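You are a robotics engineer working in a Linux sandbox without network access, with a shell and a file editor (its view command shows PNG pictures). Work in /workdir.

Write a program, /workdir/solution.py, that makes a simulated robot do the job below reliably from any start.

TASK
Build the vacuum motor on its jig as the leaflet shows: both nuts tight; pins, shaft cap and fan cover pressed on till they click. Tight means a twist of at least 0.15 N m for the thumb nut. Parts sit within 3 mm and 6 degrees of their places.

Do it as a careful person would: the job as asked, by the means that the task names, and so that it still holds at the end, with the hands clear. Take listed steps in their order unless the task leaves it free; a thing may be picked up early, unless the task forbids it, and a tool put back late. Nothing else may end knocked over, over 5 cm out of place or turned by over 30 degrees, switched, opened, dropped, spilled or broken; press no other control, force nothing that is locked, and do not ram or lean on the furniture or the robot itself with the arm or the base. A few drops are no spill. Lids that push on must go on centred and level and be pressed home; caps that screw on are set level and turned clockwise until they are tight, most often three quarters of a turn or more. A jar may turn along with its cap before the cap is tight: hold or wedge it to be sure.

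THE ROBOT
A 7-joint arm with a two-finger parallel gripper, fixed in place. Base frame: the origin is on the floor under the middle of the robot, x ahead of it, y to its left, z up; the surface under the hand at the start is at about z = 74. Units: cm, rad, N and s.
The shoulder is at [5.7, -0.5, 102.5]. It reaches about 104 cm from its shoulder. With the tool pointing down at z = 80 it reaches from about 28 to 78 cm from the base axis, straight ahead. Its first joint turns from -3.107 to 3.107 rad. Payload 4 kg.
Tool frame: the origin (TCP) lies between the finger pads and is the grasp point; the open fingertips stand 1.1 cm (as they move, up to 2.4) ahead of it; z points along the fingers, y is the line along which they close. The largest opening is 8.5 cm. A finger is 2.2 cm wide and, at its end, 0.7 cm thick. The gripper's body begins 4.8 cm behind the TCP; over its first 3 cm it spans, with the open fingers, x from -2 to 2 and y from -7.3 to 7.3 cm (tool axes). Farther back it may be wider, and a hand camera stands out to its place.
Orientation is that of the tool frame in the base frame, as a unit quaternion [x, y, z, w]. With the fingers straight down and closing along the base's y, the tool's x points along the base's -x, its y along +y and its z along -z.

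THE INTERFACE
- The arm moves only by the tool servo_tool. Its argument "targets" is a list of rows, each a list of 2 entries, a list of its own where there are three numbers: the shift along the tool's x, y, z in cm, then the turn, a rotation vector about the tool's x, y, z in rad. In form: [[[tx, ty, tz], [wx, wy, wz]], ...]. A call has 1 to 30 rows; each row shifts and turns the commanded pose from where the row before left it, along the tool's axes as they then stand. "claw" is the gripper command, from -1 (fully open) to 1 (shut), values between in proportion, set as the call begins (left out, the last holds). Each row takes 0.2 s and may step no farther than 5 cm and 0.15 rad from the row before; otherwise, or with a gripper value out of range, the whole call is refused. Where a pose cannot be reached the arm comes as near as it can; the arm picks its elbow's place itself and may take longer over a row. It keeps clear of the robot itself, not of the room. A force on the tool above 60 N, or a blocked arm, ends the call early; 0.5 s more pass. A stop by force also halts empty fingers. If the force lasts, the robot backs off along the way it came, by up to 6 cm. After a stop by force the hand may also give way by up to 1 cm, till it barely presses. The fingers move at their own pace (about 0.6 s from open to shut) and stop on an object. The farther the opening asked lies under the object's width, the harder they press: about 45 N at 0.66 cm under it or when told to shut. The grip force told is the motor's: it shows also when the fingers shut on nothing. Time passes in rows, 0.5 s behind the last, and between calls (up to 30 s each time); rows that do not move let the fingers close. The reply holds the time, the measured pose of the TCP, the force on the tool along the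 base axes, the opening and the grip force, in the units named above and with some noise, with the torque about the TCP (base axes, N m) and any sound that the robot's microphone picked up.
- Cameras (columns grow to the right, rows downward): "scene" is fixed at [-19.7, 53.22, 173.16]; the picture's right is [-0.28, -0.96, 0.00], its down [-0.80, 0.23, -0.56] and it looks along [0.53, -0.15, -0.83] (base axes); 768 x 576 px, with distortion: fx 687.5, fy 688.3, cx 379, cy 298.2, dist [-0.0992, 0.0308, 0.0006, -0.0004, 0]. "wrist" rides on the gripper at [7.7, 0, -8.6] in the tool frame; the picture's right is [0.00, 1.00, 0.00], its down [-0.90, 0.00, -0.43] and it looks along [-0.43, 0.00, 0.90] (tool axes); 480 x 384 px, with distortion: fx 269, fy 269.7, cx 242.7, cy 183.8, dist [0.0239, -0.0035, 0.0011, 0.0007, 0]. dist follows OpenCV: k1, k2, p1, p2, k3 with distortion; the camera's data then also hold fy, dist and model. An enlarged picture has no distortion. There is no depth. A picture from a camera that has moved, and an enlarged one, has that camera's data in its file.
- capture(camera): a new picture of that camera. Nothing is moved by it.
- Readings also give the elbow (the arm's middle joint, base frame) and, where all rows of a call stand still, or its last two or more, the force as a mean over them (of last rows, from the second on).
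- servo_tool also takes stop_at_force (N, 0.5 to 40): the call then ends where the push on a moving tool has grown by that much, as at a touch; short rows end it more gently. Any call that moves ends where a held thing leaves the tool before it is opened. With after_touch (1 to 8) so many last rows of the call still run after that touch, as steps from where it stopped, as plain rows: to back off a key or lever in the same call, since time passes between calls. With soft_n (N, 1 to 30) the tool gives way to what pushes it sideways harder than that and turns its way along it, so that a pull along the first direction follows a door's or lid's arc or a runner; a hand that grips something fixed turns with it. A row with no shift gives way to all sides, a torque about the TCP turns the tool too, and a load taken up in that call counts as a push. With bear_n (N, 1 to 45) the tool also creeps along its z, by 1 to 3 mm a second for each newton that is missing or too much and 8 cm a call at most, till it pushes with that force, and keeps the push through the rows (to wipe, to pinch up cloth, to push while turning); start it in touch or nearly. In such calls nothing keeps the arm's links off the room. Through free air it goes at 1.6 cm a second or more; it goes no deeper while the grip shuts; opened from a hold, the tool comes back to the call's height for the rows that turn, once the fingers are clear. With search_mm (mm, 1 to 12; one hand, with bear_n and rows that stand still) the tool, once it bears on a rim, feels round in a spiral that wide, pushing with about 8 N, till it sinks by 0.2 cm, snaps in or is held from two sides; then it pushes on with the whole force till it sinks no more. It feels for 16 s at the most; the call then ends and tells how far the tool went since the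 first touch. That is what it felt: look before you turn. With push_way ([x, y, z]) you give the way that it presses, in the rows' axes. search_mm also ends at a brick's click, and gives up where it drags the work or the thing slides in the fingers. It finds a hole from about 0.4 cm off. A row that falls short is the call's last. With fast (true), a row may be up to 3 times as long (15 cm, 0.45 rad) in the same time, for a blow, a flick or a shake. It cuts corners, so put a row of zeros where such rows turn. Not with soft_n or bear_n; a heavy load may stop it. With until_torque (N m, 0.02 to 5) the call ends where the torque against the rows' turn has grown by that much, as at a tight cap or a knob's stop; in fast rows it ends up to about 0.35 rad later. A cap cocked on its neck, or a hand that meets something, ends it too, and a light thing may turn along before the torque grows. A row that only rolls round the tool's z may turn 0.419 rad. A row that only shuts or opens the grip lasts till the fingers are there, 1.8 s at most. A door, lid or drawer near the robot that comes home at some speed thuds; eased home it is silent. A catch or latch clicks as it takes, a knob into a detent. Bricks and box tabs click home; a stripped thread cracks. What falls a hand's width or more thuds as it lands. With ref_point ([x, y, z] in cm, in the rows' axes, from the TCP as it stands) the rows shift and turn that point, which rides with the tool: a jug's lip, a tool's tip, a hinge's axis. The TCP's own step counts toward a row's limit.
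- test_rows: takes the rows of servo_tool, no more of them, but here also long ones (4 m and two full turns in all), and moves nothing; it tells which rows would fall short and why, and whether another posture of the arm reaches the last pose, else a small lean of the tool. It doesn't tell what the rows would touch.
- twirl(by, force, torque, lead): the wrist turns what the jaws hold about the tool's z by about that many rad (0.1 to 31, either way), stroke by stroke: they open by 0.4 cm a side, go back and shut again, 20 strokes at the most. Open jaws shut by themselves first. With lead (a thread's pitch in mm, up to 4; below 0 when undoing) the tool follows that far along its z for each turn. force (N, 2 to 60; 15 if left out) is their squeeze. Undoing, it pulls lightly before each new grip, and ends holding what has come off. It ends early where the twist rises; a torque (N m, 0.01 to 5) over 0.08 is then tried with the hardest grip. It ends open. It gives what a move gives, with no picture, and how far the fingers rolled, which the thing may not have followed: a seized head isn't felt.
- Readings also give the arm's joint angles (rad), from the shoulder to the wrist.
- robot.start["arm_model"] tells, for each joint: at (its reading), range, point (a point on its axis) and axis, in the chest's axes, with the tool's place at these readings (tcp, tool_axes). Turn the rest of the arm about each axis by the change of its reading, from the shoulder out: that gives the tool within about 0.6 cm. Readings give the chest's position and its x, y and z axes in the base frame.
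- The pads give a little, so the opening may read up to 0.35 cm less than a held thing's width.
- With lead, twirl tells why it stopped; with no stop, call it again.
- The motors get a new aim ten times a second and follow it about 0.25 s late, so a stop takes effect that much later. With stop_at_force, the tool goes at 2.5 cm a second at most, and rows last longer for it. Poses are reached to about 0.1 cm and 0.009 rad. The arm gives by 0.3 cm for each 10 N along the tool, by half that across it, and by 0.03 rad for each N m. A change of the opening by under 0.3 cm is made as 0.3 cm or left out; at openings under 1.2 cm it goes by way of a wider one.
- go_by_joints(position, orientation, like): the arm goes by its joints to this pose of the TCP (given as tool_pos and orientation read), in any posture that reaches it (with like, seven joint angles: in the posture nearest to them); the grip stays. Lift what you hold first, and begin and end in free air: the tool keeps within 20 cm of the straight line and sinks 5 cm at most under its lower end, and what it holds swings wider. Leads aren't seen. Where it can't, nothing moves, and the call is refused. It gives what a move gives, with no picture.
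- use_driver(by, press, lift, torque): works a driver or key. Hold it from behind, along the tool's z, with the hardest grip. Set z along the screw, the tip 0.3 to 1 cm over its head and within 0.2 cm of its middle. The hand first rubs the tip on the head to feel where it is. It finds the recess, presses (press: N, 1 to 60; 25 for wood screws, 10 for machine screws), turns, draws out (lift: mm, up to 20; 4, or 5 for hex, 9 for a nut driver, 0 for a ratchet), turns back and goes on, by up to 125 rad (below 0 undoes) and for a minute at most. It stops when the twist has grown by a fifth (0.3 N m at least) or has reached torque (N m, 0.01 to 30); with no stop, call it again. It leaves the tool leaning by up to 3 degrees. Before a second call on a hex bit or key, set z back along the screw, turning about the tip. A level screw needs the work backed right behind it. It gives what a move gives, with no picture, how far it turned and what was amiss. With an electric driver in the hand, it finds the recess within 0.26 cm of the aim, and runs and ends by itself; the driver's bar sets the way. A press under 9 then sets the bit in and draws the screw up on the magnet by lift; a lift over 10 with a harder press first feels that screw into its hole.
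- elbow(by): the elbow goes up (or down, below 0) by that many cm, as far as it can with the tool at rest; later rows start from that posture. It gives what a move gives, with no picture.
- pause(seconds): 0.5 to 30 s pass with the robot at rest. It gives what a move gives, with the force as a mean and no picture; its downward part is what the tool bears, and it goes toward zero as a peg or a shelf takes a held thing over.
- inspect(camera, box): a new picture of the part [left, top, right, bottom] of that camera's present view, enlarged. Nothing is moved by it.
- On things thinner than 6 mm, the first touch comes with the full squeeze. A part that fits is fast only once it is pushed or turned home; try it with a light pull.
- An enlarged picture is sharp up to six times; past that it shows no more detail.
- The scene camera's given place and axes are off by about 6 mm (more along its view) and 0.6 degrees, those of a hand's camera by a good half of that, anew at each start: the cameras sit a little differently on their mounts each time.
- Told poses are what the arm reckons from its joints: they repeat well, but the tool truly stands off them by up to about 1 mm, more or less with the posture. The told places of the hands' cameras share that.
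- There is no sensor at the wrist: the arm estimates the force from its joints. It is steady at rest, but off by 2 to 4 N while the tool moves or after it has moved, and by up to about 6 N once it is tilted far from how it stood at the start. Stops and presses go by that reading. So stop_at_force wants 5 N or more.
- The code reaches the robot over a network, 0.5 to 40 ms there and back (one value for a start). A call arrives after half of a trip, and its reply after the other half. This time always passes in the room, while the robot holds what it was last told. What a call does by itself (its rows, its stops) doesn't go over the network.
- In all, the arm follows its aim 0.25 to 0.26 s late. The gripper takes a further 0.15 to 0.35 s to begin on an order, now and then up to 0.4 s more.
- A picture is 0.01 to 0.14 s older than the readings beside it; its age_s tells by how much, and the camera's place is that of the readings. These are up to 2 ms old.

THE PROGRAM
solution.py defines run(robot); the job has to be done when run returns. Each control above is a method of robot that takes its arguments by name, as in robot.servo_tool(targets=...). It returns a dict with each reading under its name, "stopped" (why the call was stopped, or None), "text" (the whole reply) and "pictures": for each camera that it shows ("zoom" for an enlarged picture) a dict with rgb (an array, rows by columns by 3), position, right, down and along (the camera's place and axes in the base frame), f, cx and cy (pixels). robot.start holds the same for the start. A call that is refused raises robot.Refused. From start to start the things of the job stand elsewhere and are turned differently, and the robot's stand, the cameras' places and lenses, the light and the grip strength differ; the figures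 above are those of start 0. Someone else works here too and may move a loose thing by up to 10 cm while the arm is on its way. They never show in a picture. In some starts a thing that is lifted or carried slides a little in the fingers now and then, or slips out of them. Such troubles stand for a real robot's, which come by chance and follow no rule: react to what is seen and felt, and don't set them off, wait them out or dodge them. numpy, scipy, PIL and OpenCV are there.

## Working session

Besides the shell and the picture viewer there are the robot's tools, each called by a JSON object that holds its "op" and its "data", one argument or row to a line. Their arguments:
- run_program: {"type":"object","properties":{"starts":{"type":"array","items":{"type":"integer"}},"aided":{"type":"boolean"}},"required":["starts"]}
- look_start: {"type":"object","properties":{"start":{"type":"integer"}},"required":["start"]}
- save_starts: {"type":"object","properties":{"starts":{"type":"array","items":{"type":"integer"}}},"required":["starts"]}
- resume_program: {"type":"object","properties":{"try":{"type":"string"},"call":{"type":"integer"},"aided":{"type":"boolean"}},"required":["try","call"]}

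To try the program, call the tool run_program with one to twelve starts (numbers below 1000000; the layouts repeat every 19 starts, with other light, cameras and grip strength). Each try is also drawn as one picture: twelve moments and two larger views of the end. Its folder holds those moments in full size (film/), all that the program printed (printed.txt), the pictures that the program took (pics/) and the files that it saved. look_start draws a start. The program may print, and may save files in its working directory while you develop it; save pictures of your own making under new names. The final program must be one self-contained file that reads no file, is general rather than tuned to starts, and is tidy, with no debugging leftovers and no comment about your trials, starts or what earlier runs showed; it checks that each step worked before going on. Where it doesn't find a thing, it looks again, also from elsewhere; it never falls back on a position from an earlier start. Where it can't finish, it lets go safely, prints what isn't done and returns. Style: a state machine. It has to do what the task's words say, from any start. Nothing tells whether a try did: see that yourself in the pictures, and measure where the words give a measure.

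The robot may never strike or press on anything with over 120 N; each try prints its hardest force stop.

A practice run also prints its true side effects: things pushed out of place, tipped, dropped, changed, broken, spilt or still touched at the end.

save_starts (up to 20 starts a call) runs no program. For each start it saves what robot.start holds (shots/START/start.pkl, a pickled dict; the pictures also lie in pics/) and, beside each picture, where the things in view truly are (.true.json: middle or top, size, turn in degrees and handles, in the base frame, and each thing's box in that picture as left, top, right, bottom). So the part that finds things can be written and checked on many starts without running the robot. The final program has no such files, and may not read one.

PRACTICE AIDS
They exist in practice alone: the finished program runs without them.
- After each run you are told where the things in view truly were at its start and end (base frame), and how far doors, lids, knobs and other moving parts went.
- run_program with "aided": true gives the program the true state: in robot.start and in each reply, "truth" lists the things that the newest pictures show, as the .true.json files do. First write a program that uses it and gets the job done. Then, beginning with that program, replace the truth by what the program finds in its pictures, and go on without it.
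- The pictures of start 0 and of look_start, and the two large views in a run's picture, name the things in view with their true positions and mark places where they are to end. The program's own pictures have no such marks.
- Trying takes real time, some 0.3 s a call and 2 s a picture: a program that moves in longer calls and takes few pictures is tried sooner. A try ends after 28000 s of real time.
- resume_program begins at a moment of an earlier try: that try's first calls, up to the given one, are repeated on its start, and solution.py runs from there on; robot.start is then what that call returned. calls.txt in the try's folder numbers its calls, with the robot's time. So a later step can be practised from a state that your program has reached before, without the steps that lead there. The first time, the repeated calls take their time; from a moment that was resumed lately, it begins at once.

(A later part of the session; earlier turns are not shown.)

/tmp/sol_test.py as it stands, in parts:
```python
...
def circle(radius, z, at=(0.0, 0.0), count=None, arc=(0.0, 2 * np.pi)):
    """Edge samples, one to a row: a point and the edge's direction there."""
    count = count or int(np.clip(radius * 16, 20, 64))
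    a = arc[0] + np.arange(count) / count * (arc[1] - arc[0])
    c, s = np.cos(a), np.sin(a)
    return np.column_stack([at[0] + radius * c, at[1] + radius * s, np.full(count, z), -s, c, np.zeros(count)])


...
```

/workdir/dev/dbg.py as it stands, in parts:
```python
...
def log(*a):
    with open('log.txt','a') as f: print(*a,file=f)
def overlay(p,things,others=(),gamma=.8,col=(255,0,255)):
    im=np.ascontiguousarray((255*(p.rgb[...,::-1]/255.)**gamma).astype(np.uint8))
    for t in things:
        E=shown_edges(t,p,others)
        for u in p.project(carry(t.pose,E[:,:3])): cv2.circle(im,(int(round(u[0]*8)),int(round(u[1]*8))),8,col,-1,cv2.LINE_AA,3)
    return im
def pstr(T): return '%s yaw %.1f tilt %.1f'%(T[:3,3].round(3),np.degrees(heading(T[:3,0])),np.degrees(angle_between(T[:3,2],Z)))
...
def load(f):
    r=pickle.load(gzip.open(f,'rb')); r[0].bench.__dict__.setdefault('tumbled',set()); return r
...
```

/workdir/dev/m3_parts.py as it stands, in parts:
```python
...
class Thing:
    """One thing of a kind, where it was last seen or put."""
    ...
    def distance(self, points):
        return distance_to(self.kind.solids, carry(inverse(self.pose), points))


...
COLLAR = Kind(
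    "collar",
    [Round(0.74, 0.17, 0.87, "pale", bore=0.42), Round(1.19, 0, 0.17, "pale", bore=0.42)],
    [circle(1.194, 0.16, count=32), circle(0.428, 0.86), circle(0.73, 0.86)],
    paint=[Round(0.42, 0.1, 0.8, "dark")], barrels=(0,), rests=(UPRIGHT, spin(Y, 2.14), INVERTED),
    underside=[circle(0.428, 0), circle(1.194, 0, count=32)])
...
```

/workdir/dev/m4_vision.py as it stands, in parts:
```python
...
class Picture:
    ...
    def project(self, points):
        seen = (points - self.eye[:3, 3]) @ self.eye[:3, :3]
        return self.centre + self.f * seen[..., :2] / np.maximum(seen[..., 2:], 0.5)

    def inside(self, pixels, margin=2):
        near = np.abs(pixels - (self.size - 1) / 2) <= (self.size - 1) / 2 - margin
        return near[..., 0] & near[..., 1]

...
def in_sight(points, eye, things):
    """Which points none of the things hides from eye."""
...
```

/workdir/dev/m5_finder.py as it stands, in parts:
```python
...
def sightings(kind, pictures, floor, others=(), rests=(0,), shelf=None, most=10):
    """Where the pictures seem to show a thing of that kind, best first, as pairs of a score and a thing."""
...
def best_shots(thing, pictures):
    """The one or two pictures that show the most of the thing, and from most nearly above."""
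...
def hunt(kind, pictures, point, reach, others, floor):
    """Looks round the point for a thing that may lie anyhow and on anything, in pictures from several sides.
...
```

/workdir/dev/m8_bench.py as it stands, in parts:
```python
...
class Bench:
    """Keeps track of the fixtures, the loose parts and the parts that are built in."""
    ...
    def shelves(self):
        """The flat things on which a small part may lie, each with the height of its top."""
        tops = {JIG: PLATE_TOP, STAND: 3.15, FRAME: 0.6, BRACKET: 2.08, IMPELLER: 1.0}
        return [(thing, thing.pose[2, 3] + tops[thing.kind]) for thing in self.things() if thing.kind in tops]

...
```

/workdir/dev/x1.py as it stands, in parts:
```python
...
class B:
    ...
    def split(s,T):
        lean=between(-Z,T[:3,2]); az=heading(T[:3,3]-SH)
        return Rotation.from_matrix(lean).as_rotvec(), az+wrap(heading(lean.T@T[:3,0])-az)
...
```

```bash
cd /workdir; cat dev/dbg.py; ls runs/040_start63 | head; ls runs/040_start63/states | tail -40; grep -n "collar" runs/040_start63/log.txt | cut -c1-220 | head -80
```

```text
"""development hooks: logging, pickling, drawing"""
import sys,os,time,pickle,copyreg,json
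sys.path.insert(0,'/workdir/dev')
import m3_parts as P3, m4_vision as V, m6_hand as H
from m8_bench import *
np.set_printoptions(suppress=True,precision=3,linewidth=200)
KINDS={k.name:k for k in vars(P3).values() if isinstance(k,Kind)}
def _kind(n,o=None): return KINDS[n] if o is None else hand_kind(o)
def _red(k):
    if k.name=='hand': return _kind,('hand',round(float(2*(k.solids[1].middle[1]-k.solids[1].half[1])),1))
    if k is not KINDS[k.name]: return _trace,(k.name,k.edges)
    return _kind,(k.name,)
def _trace(n,e):
    k=Kind.__new__(Kind); k.__dict__.update(KINDS[n].__dict__); k.edges=e; k.barrels=[]; k.underside=[]; return k
Kind.__copy__=lambda k:_trace(k.name,k.edges)
copyreg.pickle(Kind,_red)
def _pic(d,eye,hand): return Picture(d,eye,hand)
copyreg.pickle(Picture,lambda p:(_pic,({'rgb':p.rgb,'f':p.f,'cx':p.centre[0],'cy':p.centre[1]},p.eye,p.hand)))
def log(*a):
    with open('log.txt','a') as f: print(*a,file=f)
def overlay(p,things,others=(),gamma=.8,col=(255,0,255)):
    im=np.ascontiguousarray((255*(p.rgb[...,::-1]/255.)**gamma).astype(np.uint8))
    for t in things:
        E=shown_edges(t,p,others)
        for u in p.project(carry(t.pose,E[:,:3])): cv2.circle(im,(int(round(u[0]*8)),int(round(u[1]*8))),8,col,-1,cv2.LINE_AA,3)
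    return im
def pstr(T): return '%s yaw %.1f tilt %.1f'%(T[:3,3].round(3),np.degrees(heading(T[:3,0])),np.degrees(angle_between(T[:3,2],Z)))
NAMES={FRAME:'end frame',STATOR:'wound stator',ROTOR:'wound rotor',BRACKET:'fan bracket',SPACER:'shaft spacer',IMPELLER:'fan impeller',COLLAR:'flanged collar',SEAL:'inlet seal',BEARING:'motor bearing',HOLDER:'brush holder',CAP:'shaft cap',COVER:'fan cover',PIN:'lock pin',NUT:'thumb nut'}
class Spy:
    """logs every call"""
    def __init__(s,robot,n=0): s.r=robot; s.n=n; s.start=robot.start; s.Refused=robot.Refused
    def __getattr__(s,name):
        f=getattr(s.r,name)
        def g(**k):
            try: r=f(**k)
            except Exception as e:
                log('#%d+'%s.n,name,'REFUSED',e,{a:np.round(b,2).tolist() for a,b in k.items() if a!='targets'}); raise
            s.n+=1
            if name not in('inspect','capture'):
                o={a:(np.round(b,2).tolist() if not isinstance(b,(bool,str)) else b) for a,b in k.items() if a not in('targets','orientation','position')}
                known=('stopped','text','time','tool_pos','orientation','wrist_force','wrist_torque','opening','grip_force','joint angles','elbow','pictures','truth','stops so far','mean force','chest position','chest axes',"joints allow a turn about the tool's z of")
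                if 'tool_pos' in r:
                    log('#%d'%s.n,name[:5],len(k.get('targets',[])),o or '','t',r['time'],r['tool_pos'],'F',r['wrist_force'],'o',r['opening'],'q',np.round(r['joint angles'],1).tolist() if r['stopped'] or name[0]=='g' else '',r['stopped'] or '',{a:b for a,b in r.items() if a not in known} or '')
                else: log('#%d'%s.n,name,r['text'])
                if name=='twirl' or 'bear_n' in k: log('   TEXT',' / '.join(l for l in r['text'].split('\n') if not l.startswith(('time','tool_pos','orientation','joint','elbow','chest','opening'))))
            return r
        return g
import ma_build as MA, m8_bench as MB, mb_job as MJ, gzip, traceback
from mb_job import *
Assembly.name='work'
def _step(n): return [s for s in STEPS if s.name==n][0]
copyreg.pickle(Step,lambda s:(_step,(s.name,)))
def _grip(n,k): return GRIPS[KINDS[n]][k]
copyreg.pickle(Grip,lambda g:(_grip,[(k.name,v.index(g)) for k,v in GRIPS.items() if g in v][0]))
def _jpic(j,f,c,eye,hand): return Picture({'rgb':cv2.imdecode(j,1),'f':f,'cx':c[0],'cy':c[1]},eye,hand)
copyreg.pickle(Picture,lambda p:(_jpic,(cv2.imencode('.jpg',p.rgb,[1,96,cv2.IMWRITE_JPEG_SAMPLING_FACTOR,cv2.IMWRITE_JPEG_SAMPLING_FACTOR_444])[1],p.f,p.centre,p.eye,p.hand)))
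_fit=V.fit; SHOT=[0]; SPY=[None]; JOB=[None]
def spyfit(thing,pictures,spread,others=(),about=None,f=None):
    r=f(thing,pictures,spread,others) if f else _fit(thing,pictures,spread,others,about); SHOT[0]+=1; n='f%04d_%03d'%(SPY[0].n if SPY[0] else 0,SHOT[0]%1000)
    ab=pose(thing.middle) if about is None else about; who=sys._getframe(2 if f else 1).f_code.co_name
    log('FIT',n,who,thing.kind.name,'step',step_of(inverse(ab)@r[0]@inverse(thing.pose)@ab),'borne %.2f'%r[1],pstr(r[0]))
    os.makedirs('fits',exist_ok=True)
    pickle.dump((thing,pictures,spread,others,about,r),open('fits/%s.pkl'%n,'wb'))
    return r
def save(job,name):
    arm=job.arm; r=arm.robot; arm.robot=job.robot=None; lens=arm.lens; arm.lens=dict(lens,rgb=np.zeros((384,480,0),np.uint8)); rep=arm.reply; arm.reply={k:v for k,v in rep.items() if k!='pictures'}
    os.makedirs('states',exist_ok=True)
    pickle.dump((job,r.n,name),gzip.open('states/%04d_%s.pkl'%(r.n,name),'wb',1)); arm.robot=job.robot=r; arm.lens=lens; arm.reply=rep
def load(f):
    r=pickle.load(gzip.open(f,'rb')); r[0].bench.__dict__.setdefault('tumbled',set()); return r
STATES='survey choose locate search plan grasp carry insert release check press accept recover retrace put_down give_up'.split()
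def hook():
    MA.fit=spyfit; MA.coloured_fit=lambda *a:spyfit(*a,f=coloured_fit)
    def wrap_state(name):
        f=getattr(Job,name)
        def g(job):
            t=time.process_time()
            log('STATE',name,'#%d'%job.robot.n,'[%s]'%(job.todo[0].name if job.todo else ''),job.part and job.part.kind.name,str(job.trouble) if name=='recover' else '')
            if name not in('survey','locate','accept','release'): save(job,name)
            r=f(job); m=job.move
            if name=='plan' and r==job.grasp:
                T=m.thing.pose@m.grasp.tool; G=m.goal@m.grasp.tool
                log('PLAN',m.thing.kind.name,'->',m.target.step.name if m.target.step else 'socket' if m.target.entry else 'mat','cost %.2f'%m.cost,'w %.2f'%m.grasp.grip.width,'tilts %.0f %.0f'%tuple(np.degrees(np.arccos(-A[2,2].clip(-1,1))) for A in (T,G)),m.thing.middle.round(1),m.goal[:3,3].round(1),'cpu %.1f'%(time.process_time()-t))
            if name=='survey':
                b=job.bench; log('SURVEY jig',pstr(b.jig.pose),'err',step_of(job.arm.mount_error),'missing',[k.name for k in b.missing],'way',[p.kind.name for p in job.in_the_way],'leaf',b.leaflet and pstr(b.leaflet.pose),'cpu %.1f'%(time.process_time()-t))
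            if name=='check' and job.part in job.bench.loose: log('CHECK',m.target.step.name if m.target.step else 'stand','h %.2f aside %.2f tilt %.3f'%offsets(job.part.pose,m.goal,m.target.way),r.__name__)
            if name=='insert': log('INSERTED h %.2f aside %.2f tilt %.3f'%offsets(job.part.pose,m.sighted@m.goal,m.target.way))
            return r
        g.__name__=name; setattr(Job,name,g)
    for n in STATES: wrap_state(n)
    fm=Bench.find_missing
    def find_missing(b,pictures,*a,**k):
        os.makedirs('fits',exist_ok=True); pickle.dump((pictures,b.things(),b.missing,b.floor),open('fits/find%04d.pkl'%SPY[0].n,'wb')); old=list(b.loose); t=time.process_time()
        fm(b,pictures,*a,**k); log('FOUND',[(t.kind.name,t.middle.round(1).tolist(),round(t.pose[2,2],1)) for t in b.loose if t not in old][:4],'missing',[k.name for k in b.missing],'cpu %.1f'%(time.process_time()-t))
    Bench.find_missing=find_missing
    def spyhunt(kind,pictures,point,reach,others,floor):
        t=time.process_time(); r=hunt(kind,pictures,point,reach,others,floor); SHOT[0]+=1; n='f%04d_%03d'%(SPY[0].n,SHOT[0]%1000)
        log('HUNT',n,kind.name,reach,'borne %.2f'%r[1],pstr(r[0]),'cpu %.0f'%(time.process_time()-t))
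        pickle.dump((Thing(kind,pose(point-kind.middle)),pictures,reach,others,None,r),open('fits/%s.pkl'%n,'wb')); return r
    MA.hunt=MB.hunt=spyhunt
    MJ.print=lambda *a:log('SAY',*a)
def inject(steps):
    """lets the part of each of these steps fall once, at the lift or on the way"""
    import random; dice=random.Random(os.getcwd()); steps=set(steps); run=Arm.run
    def faulty(arm,path,rest=1,**o):
        job=JOB[0]; k=18-len(job.todo); who=[f.name for f in traceback.extract_stack()]
        if arm.held and k in steps and arm.held.kind is job.todo[0].kind and ('lift' in who and dice.random()<.3 or 'travel' in who and len(path)>6):
            steps.remove(k); n=1 if 'lift' in who else dice.randrange(1,len(path)-2); w=arm.held_width; held=arm.held
            run(arm,path[:n],0)
            nxt=(path+path[-1:]*3)[n:n+3]; S=[step_of(inverse(a)@b) for a,b in zip([arm.aim]+nxt,nxt)]
            arm.robot.servo_tool(targets=[[s[:3].tolist(),s[3:].tolist()] for s in S],claw=float(np.clip(1-2*(w+1.2)/WIDEST,-1,1)))
            r=arm.robot.servo_tool(targets=[STILL],claw=1.0); log('SAY INJECTED drop of',held.kind.name,'at',r['tool_pos'])
            arm.note(r); return 'dropped'
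        return run(arm,path,rest,**o)
    Arm.run=faulty
def start(robot,resume=None,until=None,drops={}):
    hook()
    import re; m=re.search(r'start(\d+)',os.getcwd()); here=int(m.group(1)) if m else -1; log('CWD',os.getcwd())
    for k in drops if not m else ():
        try: os.close(os.open('/tmp/claim_%d'%k,os.O_CREAT|os.O_EXCL)); here=k; break
        except OSError: pass
    if here in drops: inject(drops[here])
    if resume:
        job,n,name=load(resume); job.robot=job.arm.robot=SPY[0]=Spy(robot,n)
    else:
        SPY[0]=Spy(robot); job=Job(SPY[0]); name='survey'
    JOB[0]=job
    if until:
        acc=Job.accept
        def accept(j):
            r=acc(j); return None if len(j.bench.built)>=until else r
        Job.accept=accept
    try: job.run(getattr(job,name))
    except Exception: log('CRASH',traceback.format_exc()); raise
calls.txt
film
film.png
fits
log.txt
pics
printed.txt
solution.py
states
0699_plan.pkl
0707_carry.pkl
0710_insert.pkl
0715_check.pkl
0719_choose.pkl
0721_grasp.pkl
0721_plan.pkl
0729_carry.pkl
0732_recover.pkl
0734_check.pkl
0734_retrace.pkl
0738_search.pkl
0741_choose.pkl
0745_plan.pkl
0745_recover.pkl
0746_choose.pkl
0750_search.pkl
0753_choose.pkl
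0757_plan.pkl
0757_recover.pkl
0758_choose.pkl
0762_search.pkl
0765_choose.pkl
0769_plan.pkl
0769_recover.pkl
0770_choose.pkl
0774_search.pkl
0777_choose.pkl
0781_search.pkl
0786_choose.pkl
0790_plan.pkl
0790_recover.pkl
0791_choose.pkl
0795_search.pkl
0798_choose.pkl
0802_search.pkl
0805_choose.pkl
0809_plan.pkl
0809_recover.pkl
0810_give_up.pkl
1149:STATE choose #719 [collar] impeller 
1150:STATE locate #719 [collar] collar 
1152:FIT f0721_311 recognise collar step [-0.098  0.011 -0.005  0.     0.    -0.   ] borne 0.80 [64.07  -1.695 74.002] yaw -0.0 tilt 0.0
1153:STATE plan #721 [collar] collar 
1154:PLAN collar -> collar cost 1.49 w 1.48 tilts 0 0 [64.1 -1.7 74.4] [46.3 28.  88. ] cpu 5.4
1155:STATE grasp #721 [collar] collar 
1158:FIT f0724_312 take collar step [-0.006  0.003  0.001  0.     0.     0.   ] borne 0.62 [64.064 -1.692 74.003] yaw 0.0 tilt 0.0
1162:FIT f0728_313 trace collar step [-0.048 -0.005  0.001  0.     0.    -0.001] borne 0.65 [64.021 -1.676 74.005] yaw -0.0 tilt 0.0
1163:FIT f0728_314 trace collar step [-0.036  0.016 -0.    -0.    -0.     0.   ] borne 0.68 [64.038 -1.679 74.025] yaw 0.0 tilt 0.0
1164:FIT f0728_315 trace collar step [-0.037  0.016 -0.    -0.    -0.     0.   ] borne 0.66 [64.038 -1.678 74.026] yaw 0.0 tilt 0.0
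1166:STATE carry #729 [collar] collar 
1170:SAY INJECTED drop of collar at [46.35, 28.06, 94.7]
1171:SAY collar: the collar left the fingers
1172:STATE recover #732 [collar] collar the collar left the fingers
1175:STATE retrace #734 [collar] collar 
1176:STATE check #734 [collar] collar 
1180:FIT f0738_317 examine collar step [ 0.071 -0.271 -0.206  0.001  0.003  0.   ] borne 0.04 [46.4   27.718 87.792] yaw 44.6 tilt 0.1
1181:FIT f0738_318 examine collar step [ 0.091 -0.404  0.229 -0.001  0.001  0.   ] borne 0.10 [46.42  27.584 89.177] yaw 44.6 tilt 0.1
1182:FIT f0738_319 examine collar step [ 0.009 -0.022  0.477 -0.009  0.004  0.   ] borne 0.10 [46.336 27.963 90.374] yaw 44.6 tilt 0.6
1183:FIT f0738_320 examine collar step [ 0.21  -0.95   0.483  0.079 -0.057  0.031] borne 0.13 [46.565 27.074 88.483] yaw 46.3 tilt 5.6
1184:FIT f0738_321 examine collar step [-0.232 -0.071 -0.197  0.001 -0.004  0.   ] borne 0.08 [46.335 27.003 88.286] yaw 46.4 tilt 5.8
1185:FIT f0738_322 examine collar step [ 0.292 -0.898 -0.198  0.044  0.076 -0.   ] borne 0.12 [46.589 27.11  88.752] yaw 44.7 tilt 4.9
1186:FIT f0738_323 examine collar step [ 0.003 -0.026 -0.078 -0.003  0.002  0.   ] borne 0.05 [46.592 27.082 88.673] yaw 44.7 tilt 4.9
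1187:FIT f0738_324 examine collar step [-0.148  0.808 -0.05   0.052 -0.097  0.004] borne 0.16 [46.223 28.82  89.85 ] yaw 45.0 tilt 6.3
1188:FIT f0738_325 examine collar step [-0.01  -0.029  0.027  0.002  0.002  0.   ] borne 0.17 [46.212 28.792 89.877] yaw 45.0 tilt 6.3
1189:STATE search #738 [collar] collar 
1191:FOUND [('collar', [51.0, 30.7, 86.6], np.float64(-0.5))] missing [] cpu 9.7
1192:STATE choose #741 [collar] collar 
1193:STATE locate #741 [collar] collar 
1196:FIT f0745_326 recognise collar step [-0.004 -0.199 -0.    -0.    -0.    -0.058] borne 0.24 [50.688 30.325 86.879] yaw -152.7 tilt 122.6
1197:HUNT f0745_327 collar 2.0 borne 0.53 [49.301 32.796 86.304] yaw 60.0 tilt 93.1 cpu 10
1198:STATE plan #745 [collar] collar 
1199:SAY collar: there is no way to move the collar
1200:STATE recover #745 [collar] collar there is no way to move the collar
1202:STATE choose #746 [collar] collar 
1203:STATE locate #746 [collar] collar 
1205:FIT f0748_328 recognise collar step [ 0.452 -0.482  0.002  0.    -0.    -0.043] borne 0.14 [49.768 32.302 86.306] yaw 57.5 tilt 93.1
1207:FIT f0750_329 recognise collar step [-0.431 -0.151  0.001 -0.    -0.     0.111] borne 0.30 [48.83  32.672 86.306] yaw 66.3 tilt 93.1
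1208:STATE search #750 [collar] collar 
1210:FOUND [('collar', [48.6, 22.9, 86.6], np.float64(-0.5))] missing [] cpu 8.7
1211:STATE choose #753 [collar] collar 
1212:STATE locate #753 [collar] collar 
1215:FIT f0757_330 recognise collar step [ 0.021 -0.057  0.011  0.    -0.     0.113] borne 0.20 [48.377 23.173 86.89 ] yaw 125.9 tilt 122.6
1216:HUNT f0757_331 collar 2.0 borne 0.74 [48.635 23.675 86.973] yaw 112.6 tilt 44.9 cpu 11
1217:STATE plan #757 [collar] collar 
1218:SAY collar: there is no way to move the collar
1219:STATE recover #757 [collar] collar there is no way to move the collar
1221:STATE choose #758 [collar] collar 
1222:STATE locate #758 [collar] collar 
1224:FIT f0760_332 recognise collar step [0. 0. 0. 0. 0. 0.] borne 0.00 [48.635 23.675 86.973] yaw 112.6 tilt 44.9
1226:FIT f0762_333 recognise collar step [0. 0. 0. 0. 0. 0.] borne 0.00 [48.635 23.675 86.973] yaw 112.6 tilt 44.9
1227:STATE search #762 [collar] collar 
1229:FOUND [('collar', [44.9, 33.8, 86.6], np.float64(-0.5))] missing [] cpu 9.8
1230:STATE choose #765 [collar] collar 
1231:STATE locate #765 [collar] collar 
1234:FIT f0769_334 recognise collar step [ 0.015 -0.238 -0.001 -0.     0.    -0.102] borne 0.08 [44.82  33.935 86.878] yaw 101.6 tilt 122.6
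1235:HUNT f0769_335 collar 2.0 borne 0.54 [45.35  33.022 87.306] yaw -74.2 tilt 72.6 cpu 10
1236:STATE plan #769 [collar] collar 
1237:SAY collar: there is no way to move the collar
1238:STATE recover #769 [collar] collar there is no way to move the collar
1240:STATE choose #770 [collar] collar 
1241:STATE locate #770 [collar] collar 
1243:FIT f0772_336 recognise collar step [-0.238  0.525 -0.008 -0.    -0.     0.035] borne 0.08 [45.098 33.543 87.297] yaw -72.2 tilt 72.6
1245:FIT f0774_337 recognise collar step [0. 0. 0. 0. 0. 0.] borne 0.00 [45.35  33.022 87.306] yaw -74.2 tilt 72.6
1246:STATE search #774 [collar] collar 
1248:FOUND [('collar', [49.0, 18.0, 76.4], np.float64(-0.5))] missing [] cpu 8.8
1249:STATE choose #777 [collar] collar 
1250:STATE locate #777 [collar] collar 
1253:FIT f0781_338 recognise collar step [-0.632  0.114  0.003 -0.    -0.    -0.004] borne 0.13 [48.438 17.776 76.602] yaw -76.4 tilt 122.6
1254:HUNT f0781_339 collar 2.0 borne 0.36 [49.417 17.913 75.817] yaw 136.5 tilt 125.8 cpu 7
1255:STATE search #781 [collar] collar 
1259:FOUND [('collar', [50.7, 24.2, 86.6], np.float64(-0.5))] missing [] cpu 8.8
1260:STATE choose #786 [collar] collar 
1261:STATE locate #786 [collar] collar 
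1264:FIT f0790_340 recognise collar step [-0.245 -0.423  0.002  0.    -0.    -0.13 ] borne 0.11 [50.63  23.44  86.881] yaw -54.1 tilt 122.6
1265:HUNT f0790_341 collar 2.0 borne 0.75 [49.721 24.59  86.789] yaw 133.1 tilt 47.1 cpu 12
1266:STATE plan #790 [collar] collar 
1267:SAY collar: there is no way to move the collar
1268:STATE recover #790 [collar] collar there is no way to move the collar
1270:STATE choose #791 [collar] collar 
```

```bash
cd /workdir; ls runs/040_start63/fits | grep find; cat > dev/_t.py <<'E'
from dbg import *
import glob
tr=np.array([54.1,21.1,74.7])
ims=[]
for f in sorted(glob.glob('/workdir/runs/040_start63/fits/find07*.pkl')+glob.glob('/workdir/runs/040_start63/fits/find08*.pkl')):
    pics,things,missing,floor=pickle.load(open(f,'rb'))
    for p in pics:
        u=p.project(tr); vis=p.inside(u) and in_sight(tr[None],p.eye[:3,3],things)[0]
        print(f[-12:],u.round(),vis,p.eye[:3,3].round(1),p.size)
        im=p.rgb[...,::-1].copy(); cv2.circle(im,(int(u[0]),int(u[1])),40,(255,0,255),1); ims.append(cv2.resize(im,None,fx=.5,fy=.5))
os.makedirs('/tmp/v',exist_ok=True)
while len(ims)%4: ims.append(ims[0]*0)
cv2.imwrite('/tmp/v/f.png',np.vstack([np.hstack(ims[k:k+4]) for k in range(0,min(len(ims),12),4)]))
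E
cd dev; ./py _t.py
```

```text
find0056.pkl
find0146.pkl
find0320.pkl
find0741.pkl
find0753.pkl
find0765.pkl
find0777.pkl
find0786.pkl
find0798.pkl
find0805.pkl
find0741.pkl [578. 195.] False [ 46.7  27.8 111.7] [480 384]
find0741.pkl [197. 195.] True [ 46.7  27.8 111.7] [480 384]
find0753.pkl [602. 271.] False [ 49.2  32.2 111.7] [480 384]
find0753.pkl [220. 271.] True [ 49.2  32.2 111.7] [480 384]
find0765.pkl [508. 181.] False [ 48.7  23.7 111.8] [480 384]
find0765.pkl [127. 181.] True [ 48.7  23.7 111.8] [480 384]
find0777.pkl [639. 243.] False [ 45.8  32.4 111.7] [480 384]
find0777.pkl [257. 243.] False [ 45.8  32.4 111.7] [480 384]
find0786.pkl [635. 242.] False [ 45.7  32.4 111.7] [480 384]
find0786.pkl [253. 242.] False [ 45.7  32.4 111.7] [480 384]
find0798.pkl [512. 201.] False [ 49.8  24.5 111.7] [480 384]
find0798.pkl [131. 201.] True [ 49.8  24.5 111.7] [480 384]
find0805.pkl [509. 202.] False [ 49.7  24.5 111.8] [480 384]
find0805.pkl [128. 202.] True [ 49.7  24.5 111.8] [480 384]
```

View /tmp/v/f.png

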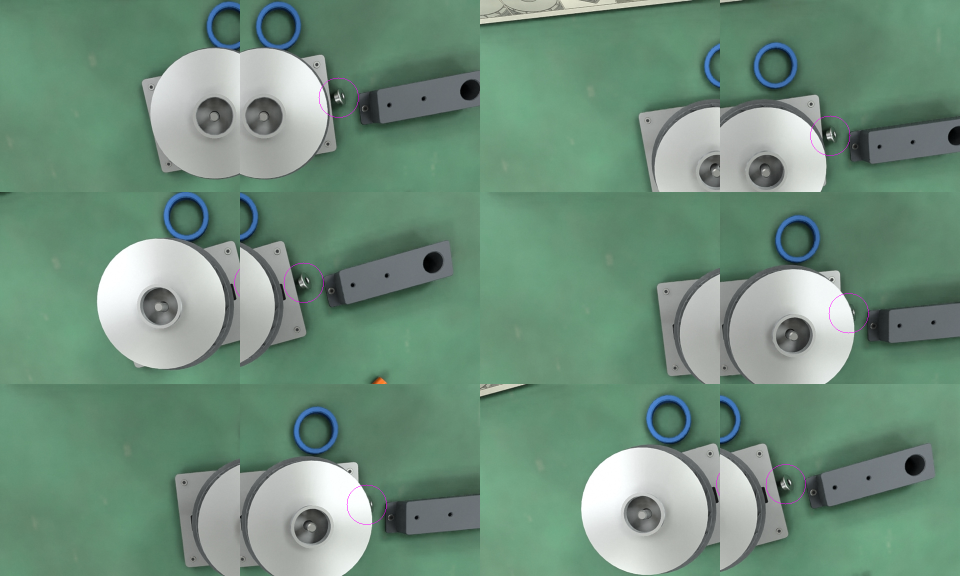

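```bash
cd /workdir; cat > dev/_t.py <<'E'
from dbg import *
import glob
tr=np.array([54.1,21.1,74.7])
for f in sorted(glob.glob('/workdir/runs/040_start63/fits/find07*.pkl'))[:3]:
    pics,things,missing,floor=pickle.load(open(f,'rb'))
    print(f[-12:])
    for s,t in sightings(COLLAR,pics,floor,things,(0,1,2))[:4]: print(' mat %.2f'%s,pstr(t.pose), fit(t,best_shots(t,pics),(.1,.1,.03,0,0,.05),things)[1])
    b=Bench(None); b.jig,b.stand=things[:2]; b.built=things[2:]
    for shelf,h in b.shelves():
        for s,t in sightings(COLLAR,pics,h,things,(0,1,2),shelf)[:2]: print(' ',shelf.kind.name,'%.2f'%s,pstr(t.pose))
    t0=time.time();r=hunt(COLLAR,pics,tr,2.0,things,floor); print('hunt',pstr(r[0]),r[1],time.time()-t0)
p=pics[1]; u=p.project(tr).astype(int)
im=overlay(p,[Thing(COLLAR,r[0])])
cv2.imwrite('/tmp/v/f.png',np.hstack([cv2.resize(i[u[1]-30:u[1]+30,u[0]-30:u[0]+30],None,fx=7,fy=7,interpolation=cv2.INTER_CUBIC) for i in (p.rgb[...,::-1],im)]))
E
cd dev; ./py _t.py
```

```text
find0741.pkl
 mat 0.33 [41.118 22.123 75.099] yaw 44.6 tilt 122.6 0.3848582548834357
 mat 0.32 [51.563 33.842 75.099] yaw -136.1 tilt 122.6 0.36825555935989
 mat 0.28 [51.432 33.987 75.099] yaw -134.4 tilt 122.6 0.3591350223576381
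 mat 0.18 [54.541 20.879 75.1  ] yaw -32.1 tilt 122.6 0.38778440130821784
  jig 0.40 [37.33  29.634 76.6  ] yaw -0.7 tilt 122.6
  jig 0.37 [55.522 26.146 76.599] yaw 152.1 tilt 122.6
  stand 0.20 [63.748 10.154 78.25 ] yaw -85.4 tilt 122.6
  stand 0.20 [63.235  7.799 78.249] yaw -88.1 tilt 122.6
  end frame 0.00 [45.002 27.463 77.199] yaw 75.0 tilt 122.6
  end frame 0.00 [47.389 27.292 77.199] yaw 150.0 tilt 122.6
  fan bracket 0.43 [51.083 29.98  86.879] yaw -152.0 tilt 122.6
  fan bracket 0.43 [50.677 30.563 86.879] yaw -149.3 tilt 122.6
  impeller 0.21 [41.517 29.013 89.9  ] yaw -15.6 tilt 122.6
  impeller 0.17 [51.996 26.046 89.9  ] yaw -44.9 tilt 122.6
hunt [0. 0. 0.] yaw 0.0 tilt 0.0 0.0 0.005295515060424805
find0753.pkl
 mat 0.26 [47.464 17.245 75.099] yaw -77.1 tilt 122.6 0.22810123648426858
 mat 0.19 [49.271 55.195 75.099] yaw 73.7 tilt 122.6 0.16942993164920578
 mat 0.19 [54.544 20.85  75.1  ] yaw -32.7 tilt 122.6 0.39849181304079667
 mat 0.16 [48.176 55.576 75.099] yaw 64.4 tilt 122.6 0.2885729678626616
  jig 0.31 [55.63  26.321 76.6  ] yaw 150.6 tilt 122.6
  jig 0.25 [38.809 32.26  76.599] yaw 134.4 tilt 122.6
  stand 0.24 [63.746 10.22  78.25 ] yaw -102.3 tilt 122.6
  stand 0.22 [64.163 10.133 78.249] yaw -101.4 tilt 122.6
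  end frame 0.00 [44.612 25.863 77.199] yaw 105.0 tilt 122.6
  end frame 0.00 [44.802 26.063 77.199] yaw 75.0 tilt 122.6
  fan bracket 0.35 [48.363 23.223 86.88 ] yaw 119.7 tilt 122.6
  fan bracket 0.30 [51.015 25.902 86.88 ] yaw 166.9 tilt 122.6
  impeller 0.15 [50.518 26.496 89.899] yaw 148.8 tilt 122.6
  impeller 0.15 [48.52  24.465 89.899] yaw 119.8 tilt 122.6
hunt [0. 0. 0.] yaw 0.0 tilt 0.0 0.0 0.004355430603027344
find0765.pkl
 mat 0.32 [42.424 39.035 75.099] yaw 105.0 tilt 122.6 0.44140622771912635
 mat 0.32 [37.396 35.058 75.099] yaw 147.1 tilt 122.6 0.4865832288122542
 mat 0.32 [40.499 38.204 75.099] yaw 119.8 tilt 122.6 0.4633192974205605
 mat 0.29 [41.195 38.543 75.099] yaw 120.0 tilt 122.6 0.4439615941979827
  jig 0.33 [55.607 26.117 76.599] yaw 179.6 tilt 122.6
  jig 0.32 [48.212 18.705 76.599] yaw 91.4 tilt 122.6
  stand 0.36 [65.078  7.378 78.249] yaw -45.4 tilt 122.6
  stand 0.30 [64.605  8.516 78.249] yaw -28.5 tilt 122.6
  end frame 0.17 [49.091 22.269 77.199] yaw -58.4 tilt 122.6
  end frame 0.12 [48.309 21.858 77.199] yaw -62.5 tilt 122.6
  fan bracket 0.45 [44.91  34.122 86.879] yaw 104.9 tilt 122.6
  fan bracket 0.38 [43.224 33.556 86.879] yaw 122.9 tilt 122.6
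  impeller 0.17 [45.098 32.847 89.899] yaw 108.9 tilt 122.6
  impeller 0.16 [44.021 32.416 89.899] yaw 122.3 tilt 122.6
hunt [51.238 23.644 75.806] yaw -34.4 tilt 83.8 0.6377172155077397 2.383448362350464
```

View /tmp/v/f.png

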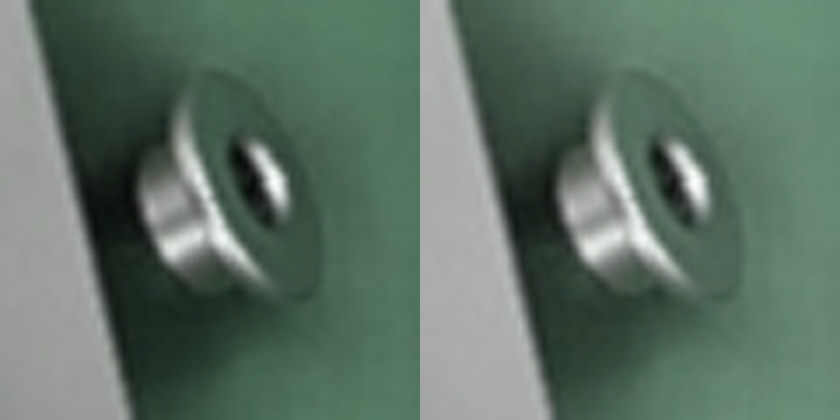

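```bash
cd /workdir/dev; cat tf2.py; cat th.py; grep -h "^HUNT" ../runs/04*/log.txt ../runs/039*/log.txt | wc -l; nproc; free -g
```

```text
from dbg import *
import m5_finder as F
ps,things,missing,floor=pickle.load(open(sys.argv[1],'rb')); kind=KINDS[sys.argv[2]]; at=np.array([float(x) for x in sys.argv[3:5]]+[75])
L=likeness_of(kind,0); print({k:len(v) for k,v in L.spots.items()},len(L.edges),len(L.yaws),L.pace)
ims=[]
for i,p in enumerate(ps):
    if p.inside(p.project(at),-20):
        g=sorted(L.scan(p,floor,None),key=lambda x:-x[0]); print(i,p.project(at).round(),[(round(a,2),b[:2,3].round(1).tolist(),round(np.degrees(heading(b[:3,0])))) for a,b in g[:3]]); ims.append(p)
r=sightings(kind,ps,floor,things)
for a,t in r: print(round(a,2),pstr(t.pose))
cv2.imwrite('/tmp/v/f.png',np.hstack([overlay(p,[t for a,t in r[:2]]) for p in ims[:4]]))
import dbg,pickle,sys,glob,time
from dbg import *
def test(f,reach=2.0,point=None,show=None):
    thing,P,spread,others,about,r=pickle.load(open(f,'rb'))
    others=[o for o in others if o.kind is not thing.kind or apart(o.pose,r[0])>1.5]
    t=Thing(thing.kind,r[0]); t0=time.process_time()
    pl,b=hunt(t.kind,P,t.middle+[.5,-.4,.3] if point is None else np.array(point),reach,others,74.0)
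    n=Thing(t.kind,pl); print(t.kind.name,'was %.2f now %.2f'%(r[1],b),'off',(n.middle-t.middle).round(2),'axis %.2f'%angle_between(pl[:3,2],r[0][:3,2]),pstr(pl),'cpu %.0f'%(time.process_time()-t0),flush=True)
    if show: cv2.imwrite(show,np.hstack([overlay(p,[n],others) for p in P]))
if __name__=='__main__':
    run=sys.argv[1]; seen=set(); L=[l.split() for l in open('/workdir/runs/%s/log.txt'%run) if l.startswith('FIT') and ' examine ' in l]
    for l in L:
        name=' '.join(l[3:l.index('step')]); b=float(l[l.index('borne')+1])
        if b>.5 and name not in seen: seen.add(name); test('/workdir/runs/%s/fits/%s.pkl'%(run,l[1]))
56
2
               total        used        free      shared  buff/cache   available
Mem:               3           0           3           0           0           3
Swap:              0           0           0
```

```bash
cd /workdir/dev; cat > _t.py <<'E'
from dbg import *
import glob
for run in sorted(glob.glob('/workdir/runs/040*')+glob.glob('/workdir/runs/039*')):
    for l in open(run+'/log.txt'):
        if l.startswith('HUNT'):
            n=l.split()[1]
            try: thing,P,reach,others,_,r=pickle.load(open(run+'/fits/%s.pkl'%n,'rb'))
            except Exception as e: continue
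            t=Thing(thing.kind,r[0])
            ex=[round(in_sight(t.skin,p.eye[:3,3],others).mean(),2) for p in P]
            pen=min(o.distance(t.skin).min() for o in others)
            print(run[-11:],n,t.kind.name,reach,'%.2f'%r[1],pstr(r[0]),'ex',np.array(ex),'pen %.2f'%pen)
E
./py _t.py | cut -c1-170
```

```text
039_start37 f0095_014 end frame 2.0 0.70 [43.903 31.049 74.878] yaw -167.0 tilt 7.2 ex [1. 1.] pen -0.04
039_start37 f0225_068 rotor 2.0 0.51 [46.193 -0.215 76.149] yaw -39.1 tilt 91.4 ex [0.85 0.82] pen -0.09
039_start37 f0440_173 lock pin 2.0 0.82 [24.606 50.691 74.597] yaw -65.9 tilt 89.2 ex [1. 1.] pen 9.51
039_start42 f0394_159 lock pin 2.0 0.60 [70.275  8.987 79.751] yaw 1.9 tilt 177.7 ex [1. 1.] pen -0.04
039_start42 f0549_231 thumb nut 2.0 0.69 [65.963 20.022 74.602] yaw -51.5 tilt 63.9 ex [1. 1.] pen 0.12
039_start42 f0577_240 thumb nut 2.0 0.65 [39.743 49.847 74.619] yaw -150.2 tilt 68.4 ex [1. 1.] pen 6.85
039_start42 f0750_300 impeller 2.0 0.81 [50.029 41.76  74.047] yaw 105.1 tilt 0.6 ex [1. 1.] pen 2.85
039_start42 f0894_364 fan cover 2.0 0.23 [95.105 18.901 76.111] yaw 20.1 tilt 21.4 ex [1. 1.] pen 6.28
039_start42 f0911_369 fan cover 2.0 0.71 [104.235  24.599  73.94 ] yaw 137.5 tilt 0.4 ex [1. 1.] pen 10.13
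039_start44 f0133_031 bearing 9.0 0.60 [38.889 36.697 75.176] yaw 75.9 tilt 72.3 ex [0.93 0.93 0.93 0.93 0.93 0.93] pen -0.25
039_start44 f0137_033 bearing 2.0 0.00 [0. 0. 0.] yaw 0.0 tilt 0.0 ex [1. 1.] pen 69.31
039_start44 f0147_034 bearing 9.0 0.00 [0. 0. 0.] yaw 0.0 tilt 0.0 ex [1. 1. 1. 1. 1. 1.] pen 69.31
039_start44 f0259_054 stator 9.0 0.55 [43.591 28.25  80.954] yaw -42.9 tilt 80.7 ex [0.97 0.97 0.98 0.98 0.98 0.98] pen -0.42
039_start44 f0264_056 stator 2.0 0.44 [37.434 22.776 79.821] yaw 134.2 tilt 94.0 ex [1. 1.] pen -0.03
039_start44 f0274_057 stator 9.0 0.54 [43.637 28.221 80.994] yaw -42.9 tilt 80.3 ex [0.97 0.97 0.98 0.98 0.97 0.97] pen -0.38
039_start44 f0320_058 stator 9.0 0.57 [43.425 28.225 80.205] yaw -44.9 tilt 80.5 ex [0.97 0.97 0.96 0.96 0.97 0.97] pen -0.33
039_start44 f0325_060 stator 2.0 0.38 [39.911 22.567 78.625] yaw 135.2 tilt 73.3 ex [0.94 0.94] pen -0.39
039_start44 f0335_061 stator 9.0 0.56 [43.098 28.87  81.551] yaw -44.7 tilt 80.6 ex [0.99 0.99 0.98 0.98 0.99 0.99] pen -0.40
039_start44 f0376_062 stator 9.0 0.56 [43.08  29.356 83.354] yaw -44.6 tilt 80.4 ex [1. 1. 1. 1. 1. 1.] pen 0.16
039_start44 f0380_064 stator 2.0 0.37 [43.49  27.617 81.507] yaw -45.9 tilt 85.7 ex [0.98 0.97] pen -0.29
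039_start44 f0391_065 stator 9.0 0.56 [43.08  28.877 81.562] yaw -44.8 tilt 80.6 ex [0.99 0.99 0.99 0.99 0.99 0.99] pen -0.39
039_start44 f0438_066 stator 9.0 0.56 [43.415 28.237 80.219] yaw -45.1 tilt 80.6 ex [0.97 0.97 0.96 0.96 0.97 0.97] pen -0.32
039_start44 f0442_068 stator 2.0 0.39 [44.54  26.164 78.999] yaw -54.6 tilt 85.8 ex [0.95 0.95] pen -0.36
039_start44 f0453_069 stator 9.0 0.54 [43.586 28.243 80.93 ] yaw -43.2 tilt 80.7 ex [0.97 0.97 0.98 0.98 0.98 0.98] pen -0.41
039_start44 f0499_070 stator 9.0 0.54 [45.882 29.723 84.47 ] yaw 137.7 tilt 79.5 ex [0.99 0.99 1.   1.   0.99 0.99] pen 0.01
039_start44 f0504_072 stator 2.0 0.47 [46.75  29.532 87.001] yaw 147.5 tilt 83.8 ex [1. 1.] pen 0.04
039_start45 f0238_078 rotor 9.0 0.09 [70.151 13.473 74.16 ] yaw -97.4 tilt 31.9 ex [0.96 0.96 0.95 0.95 0.96 0.96] pen -0.43
039_start45 f0281_079 rotor 9.0 0.00 [0. 0. 0.] yaw 0.0 tilt 0.0 ex [1. 1. 1. 1. 1. 1.] pen 54.81
039_start45 f0321_080 rotor 9.0 0.00 [0. 0. 0.] yaw 0.0 tilt 0.0 ex [1. 1. 1. 1. 1. 1.] pen 54.81
039_start45 f0367_081 rotor 9.0 0.10 [70.223 14.03  74.009] yaw -98.0 tilt 35.0 ex [0.92 0.92 0.92 0.92 0.94 0.94] pen -0.47
039_start45 f0410_082 rotor 9.0 0.00 [0. 0. 0.] yaw 0.0 tilt 0.0 ex [1. 1. 1. 1. 1. 1.] pen 54.81
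039_start45 f0450_083 rotor 9.0 0.00 [0. 0. 0.] yaw 0.0 tilt 0.0 ex [1. 1. 1. 1. 1. 1.] pen 54.81
039_start55 f0357_146 lock pin 2.0 0.73 [74.864 32.049 74.741] yaw 135.7 tilt 89.3 ex [1. 1.] pen 2.07
039_start55 f0377_156 lock pin 2.0 0.70 [79.1   30.507 74.495] yaw 17.0 tilt 88.9 ex [1. 1.] pen 2.29
040_start46 f0277_109 brush holder 2.0 0.88 [47.751 50.521 73.853] yaw 40.1 tilt 0.5 ex [1. 1.] pen 1.37
040_start56 f0232_082 brush holder 2.0 0.68 [54.733 42.617 74.827] yaw -176.8 tilt 17.4 ex [1. 1.] pen 0.07
040_start56 f0498_209 bearing 2.0 0.82 [43.852 13.185 73.957] yaw 52.6 tilt 5.9 ex [1. 1.] pen 6.97
040_start56 f0633_254 spacer 2.0 0.86 [60.058 42.323 73.961] yaw 51.6 tilt 2.5 ex [1. 1.] pen 2.79
040_start56 f0655_260 spacer 2.0 0.88 [59.48  35.083 73.967] yaw -171.2 tilt 1.8 ex [1. 1.] pen 2.02
040_start56 f0752_307 shaft cap 2.0 0.75 [36.856 44.259 74.757] yaw -87.0 tilt 91.8 ex [1. 1.] pen 9.17
040_start63 f0150_033 stator 2.0 0.80 [26.393 38.319 73.945] yaw -162.0 tilt 1.1 ex [1. 1.] pen 6.54
040_start63 f0324_123 brush holder 2.0 0.76 [22.902 45.673 74.784] yaw 97.7 tilt 88.2 ex [1. 1.] pen 5.58
040_start63 f0538_225 fan bracket 2.0 0.86 [28.37  59.227 74.049] yaw 126.4 tilt 0.4 ex [1. 1.] pen 4.91
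040_start63 f0745_327 collar 2.0 0.53 [49.301 32.796 86.304] yaw 60.0 tilt 93.1 ex [0.28 0.61] pen -0.13
040_start63 f0757_331 collar 2.0 0.74 [48.635 23.675 86.973] yaw 112.6 tilt 44.9 ex [0.08 0.75] pen -0.30
040_start63 f0769_335 collar 2.0 0.54 [45.35  33.022 87.306] yaw -74.2 tilt 72.6 ex [0.04 0.19] pen -0.47
040_start63 f0781_339 collar 2.0 0.36 [49.417 17.913 75.817] yaw 136.5 tilt 125.8 ex [0.91 0.92] pen -0.43
040_start63 f0790_341 collar 2.0 0.75 [49.721 24.59  86.789] yaw 133.1 tilt 47.1 ex [0.04 0.75] pen -0.11
040_start63 f0802_345 collar 2.0 0.25 [36.515 30.963 76.473] yaw -45.7 tilt 87.0 ex [0.99 0.99] pen -0.14
040_start63 f0809_347 collar 2.0 0.82 [43.255 31.749 87.152] yaw -57.2 tilt 44.9 ex [0.07 0.43] pen -0.49
040_start64 f0543_227 bearing 2.0 0.76 [68.673 13.554 73.893] yaw -117.7 tilt 5.1 ex [1. 1.] pen 0.87
040_start64 f0647_271 thumb nut 2.0 0.57 [59.902 17.727 87.237] yaw -44.9 tilt 113.5 ex [1. 1.] pen -0.14
040_start64 f0672_279 thumb nut 2.0 0.51 [35.358 46.163 74.475] yaw -127.2 tilt 64.5 ex [1. 1.] pen 6.66
040_start64 f0786_323 spacer 2.0 0.74 [45.529 15.641 73.876] yaw -0.1 tilt 2.1 ex [1. 1.] pen 6.91
040_start64 f0814_339 impeller 2.0 0.79 [58.789 43.042 73.997] yaw -85.0 tilt 0.3 ex [1. 1.] pen 2.55
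040_start64 f0945_395 fan cover 2.0 0.80 [85.938  6.904 73.855] yaw 0.0 tilt 0.7 ex [1. 1.] pen 0.98
```

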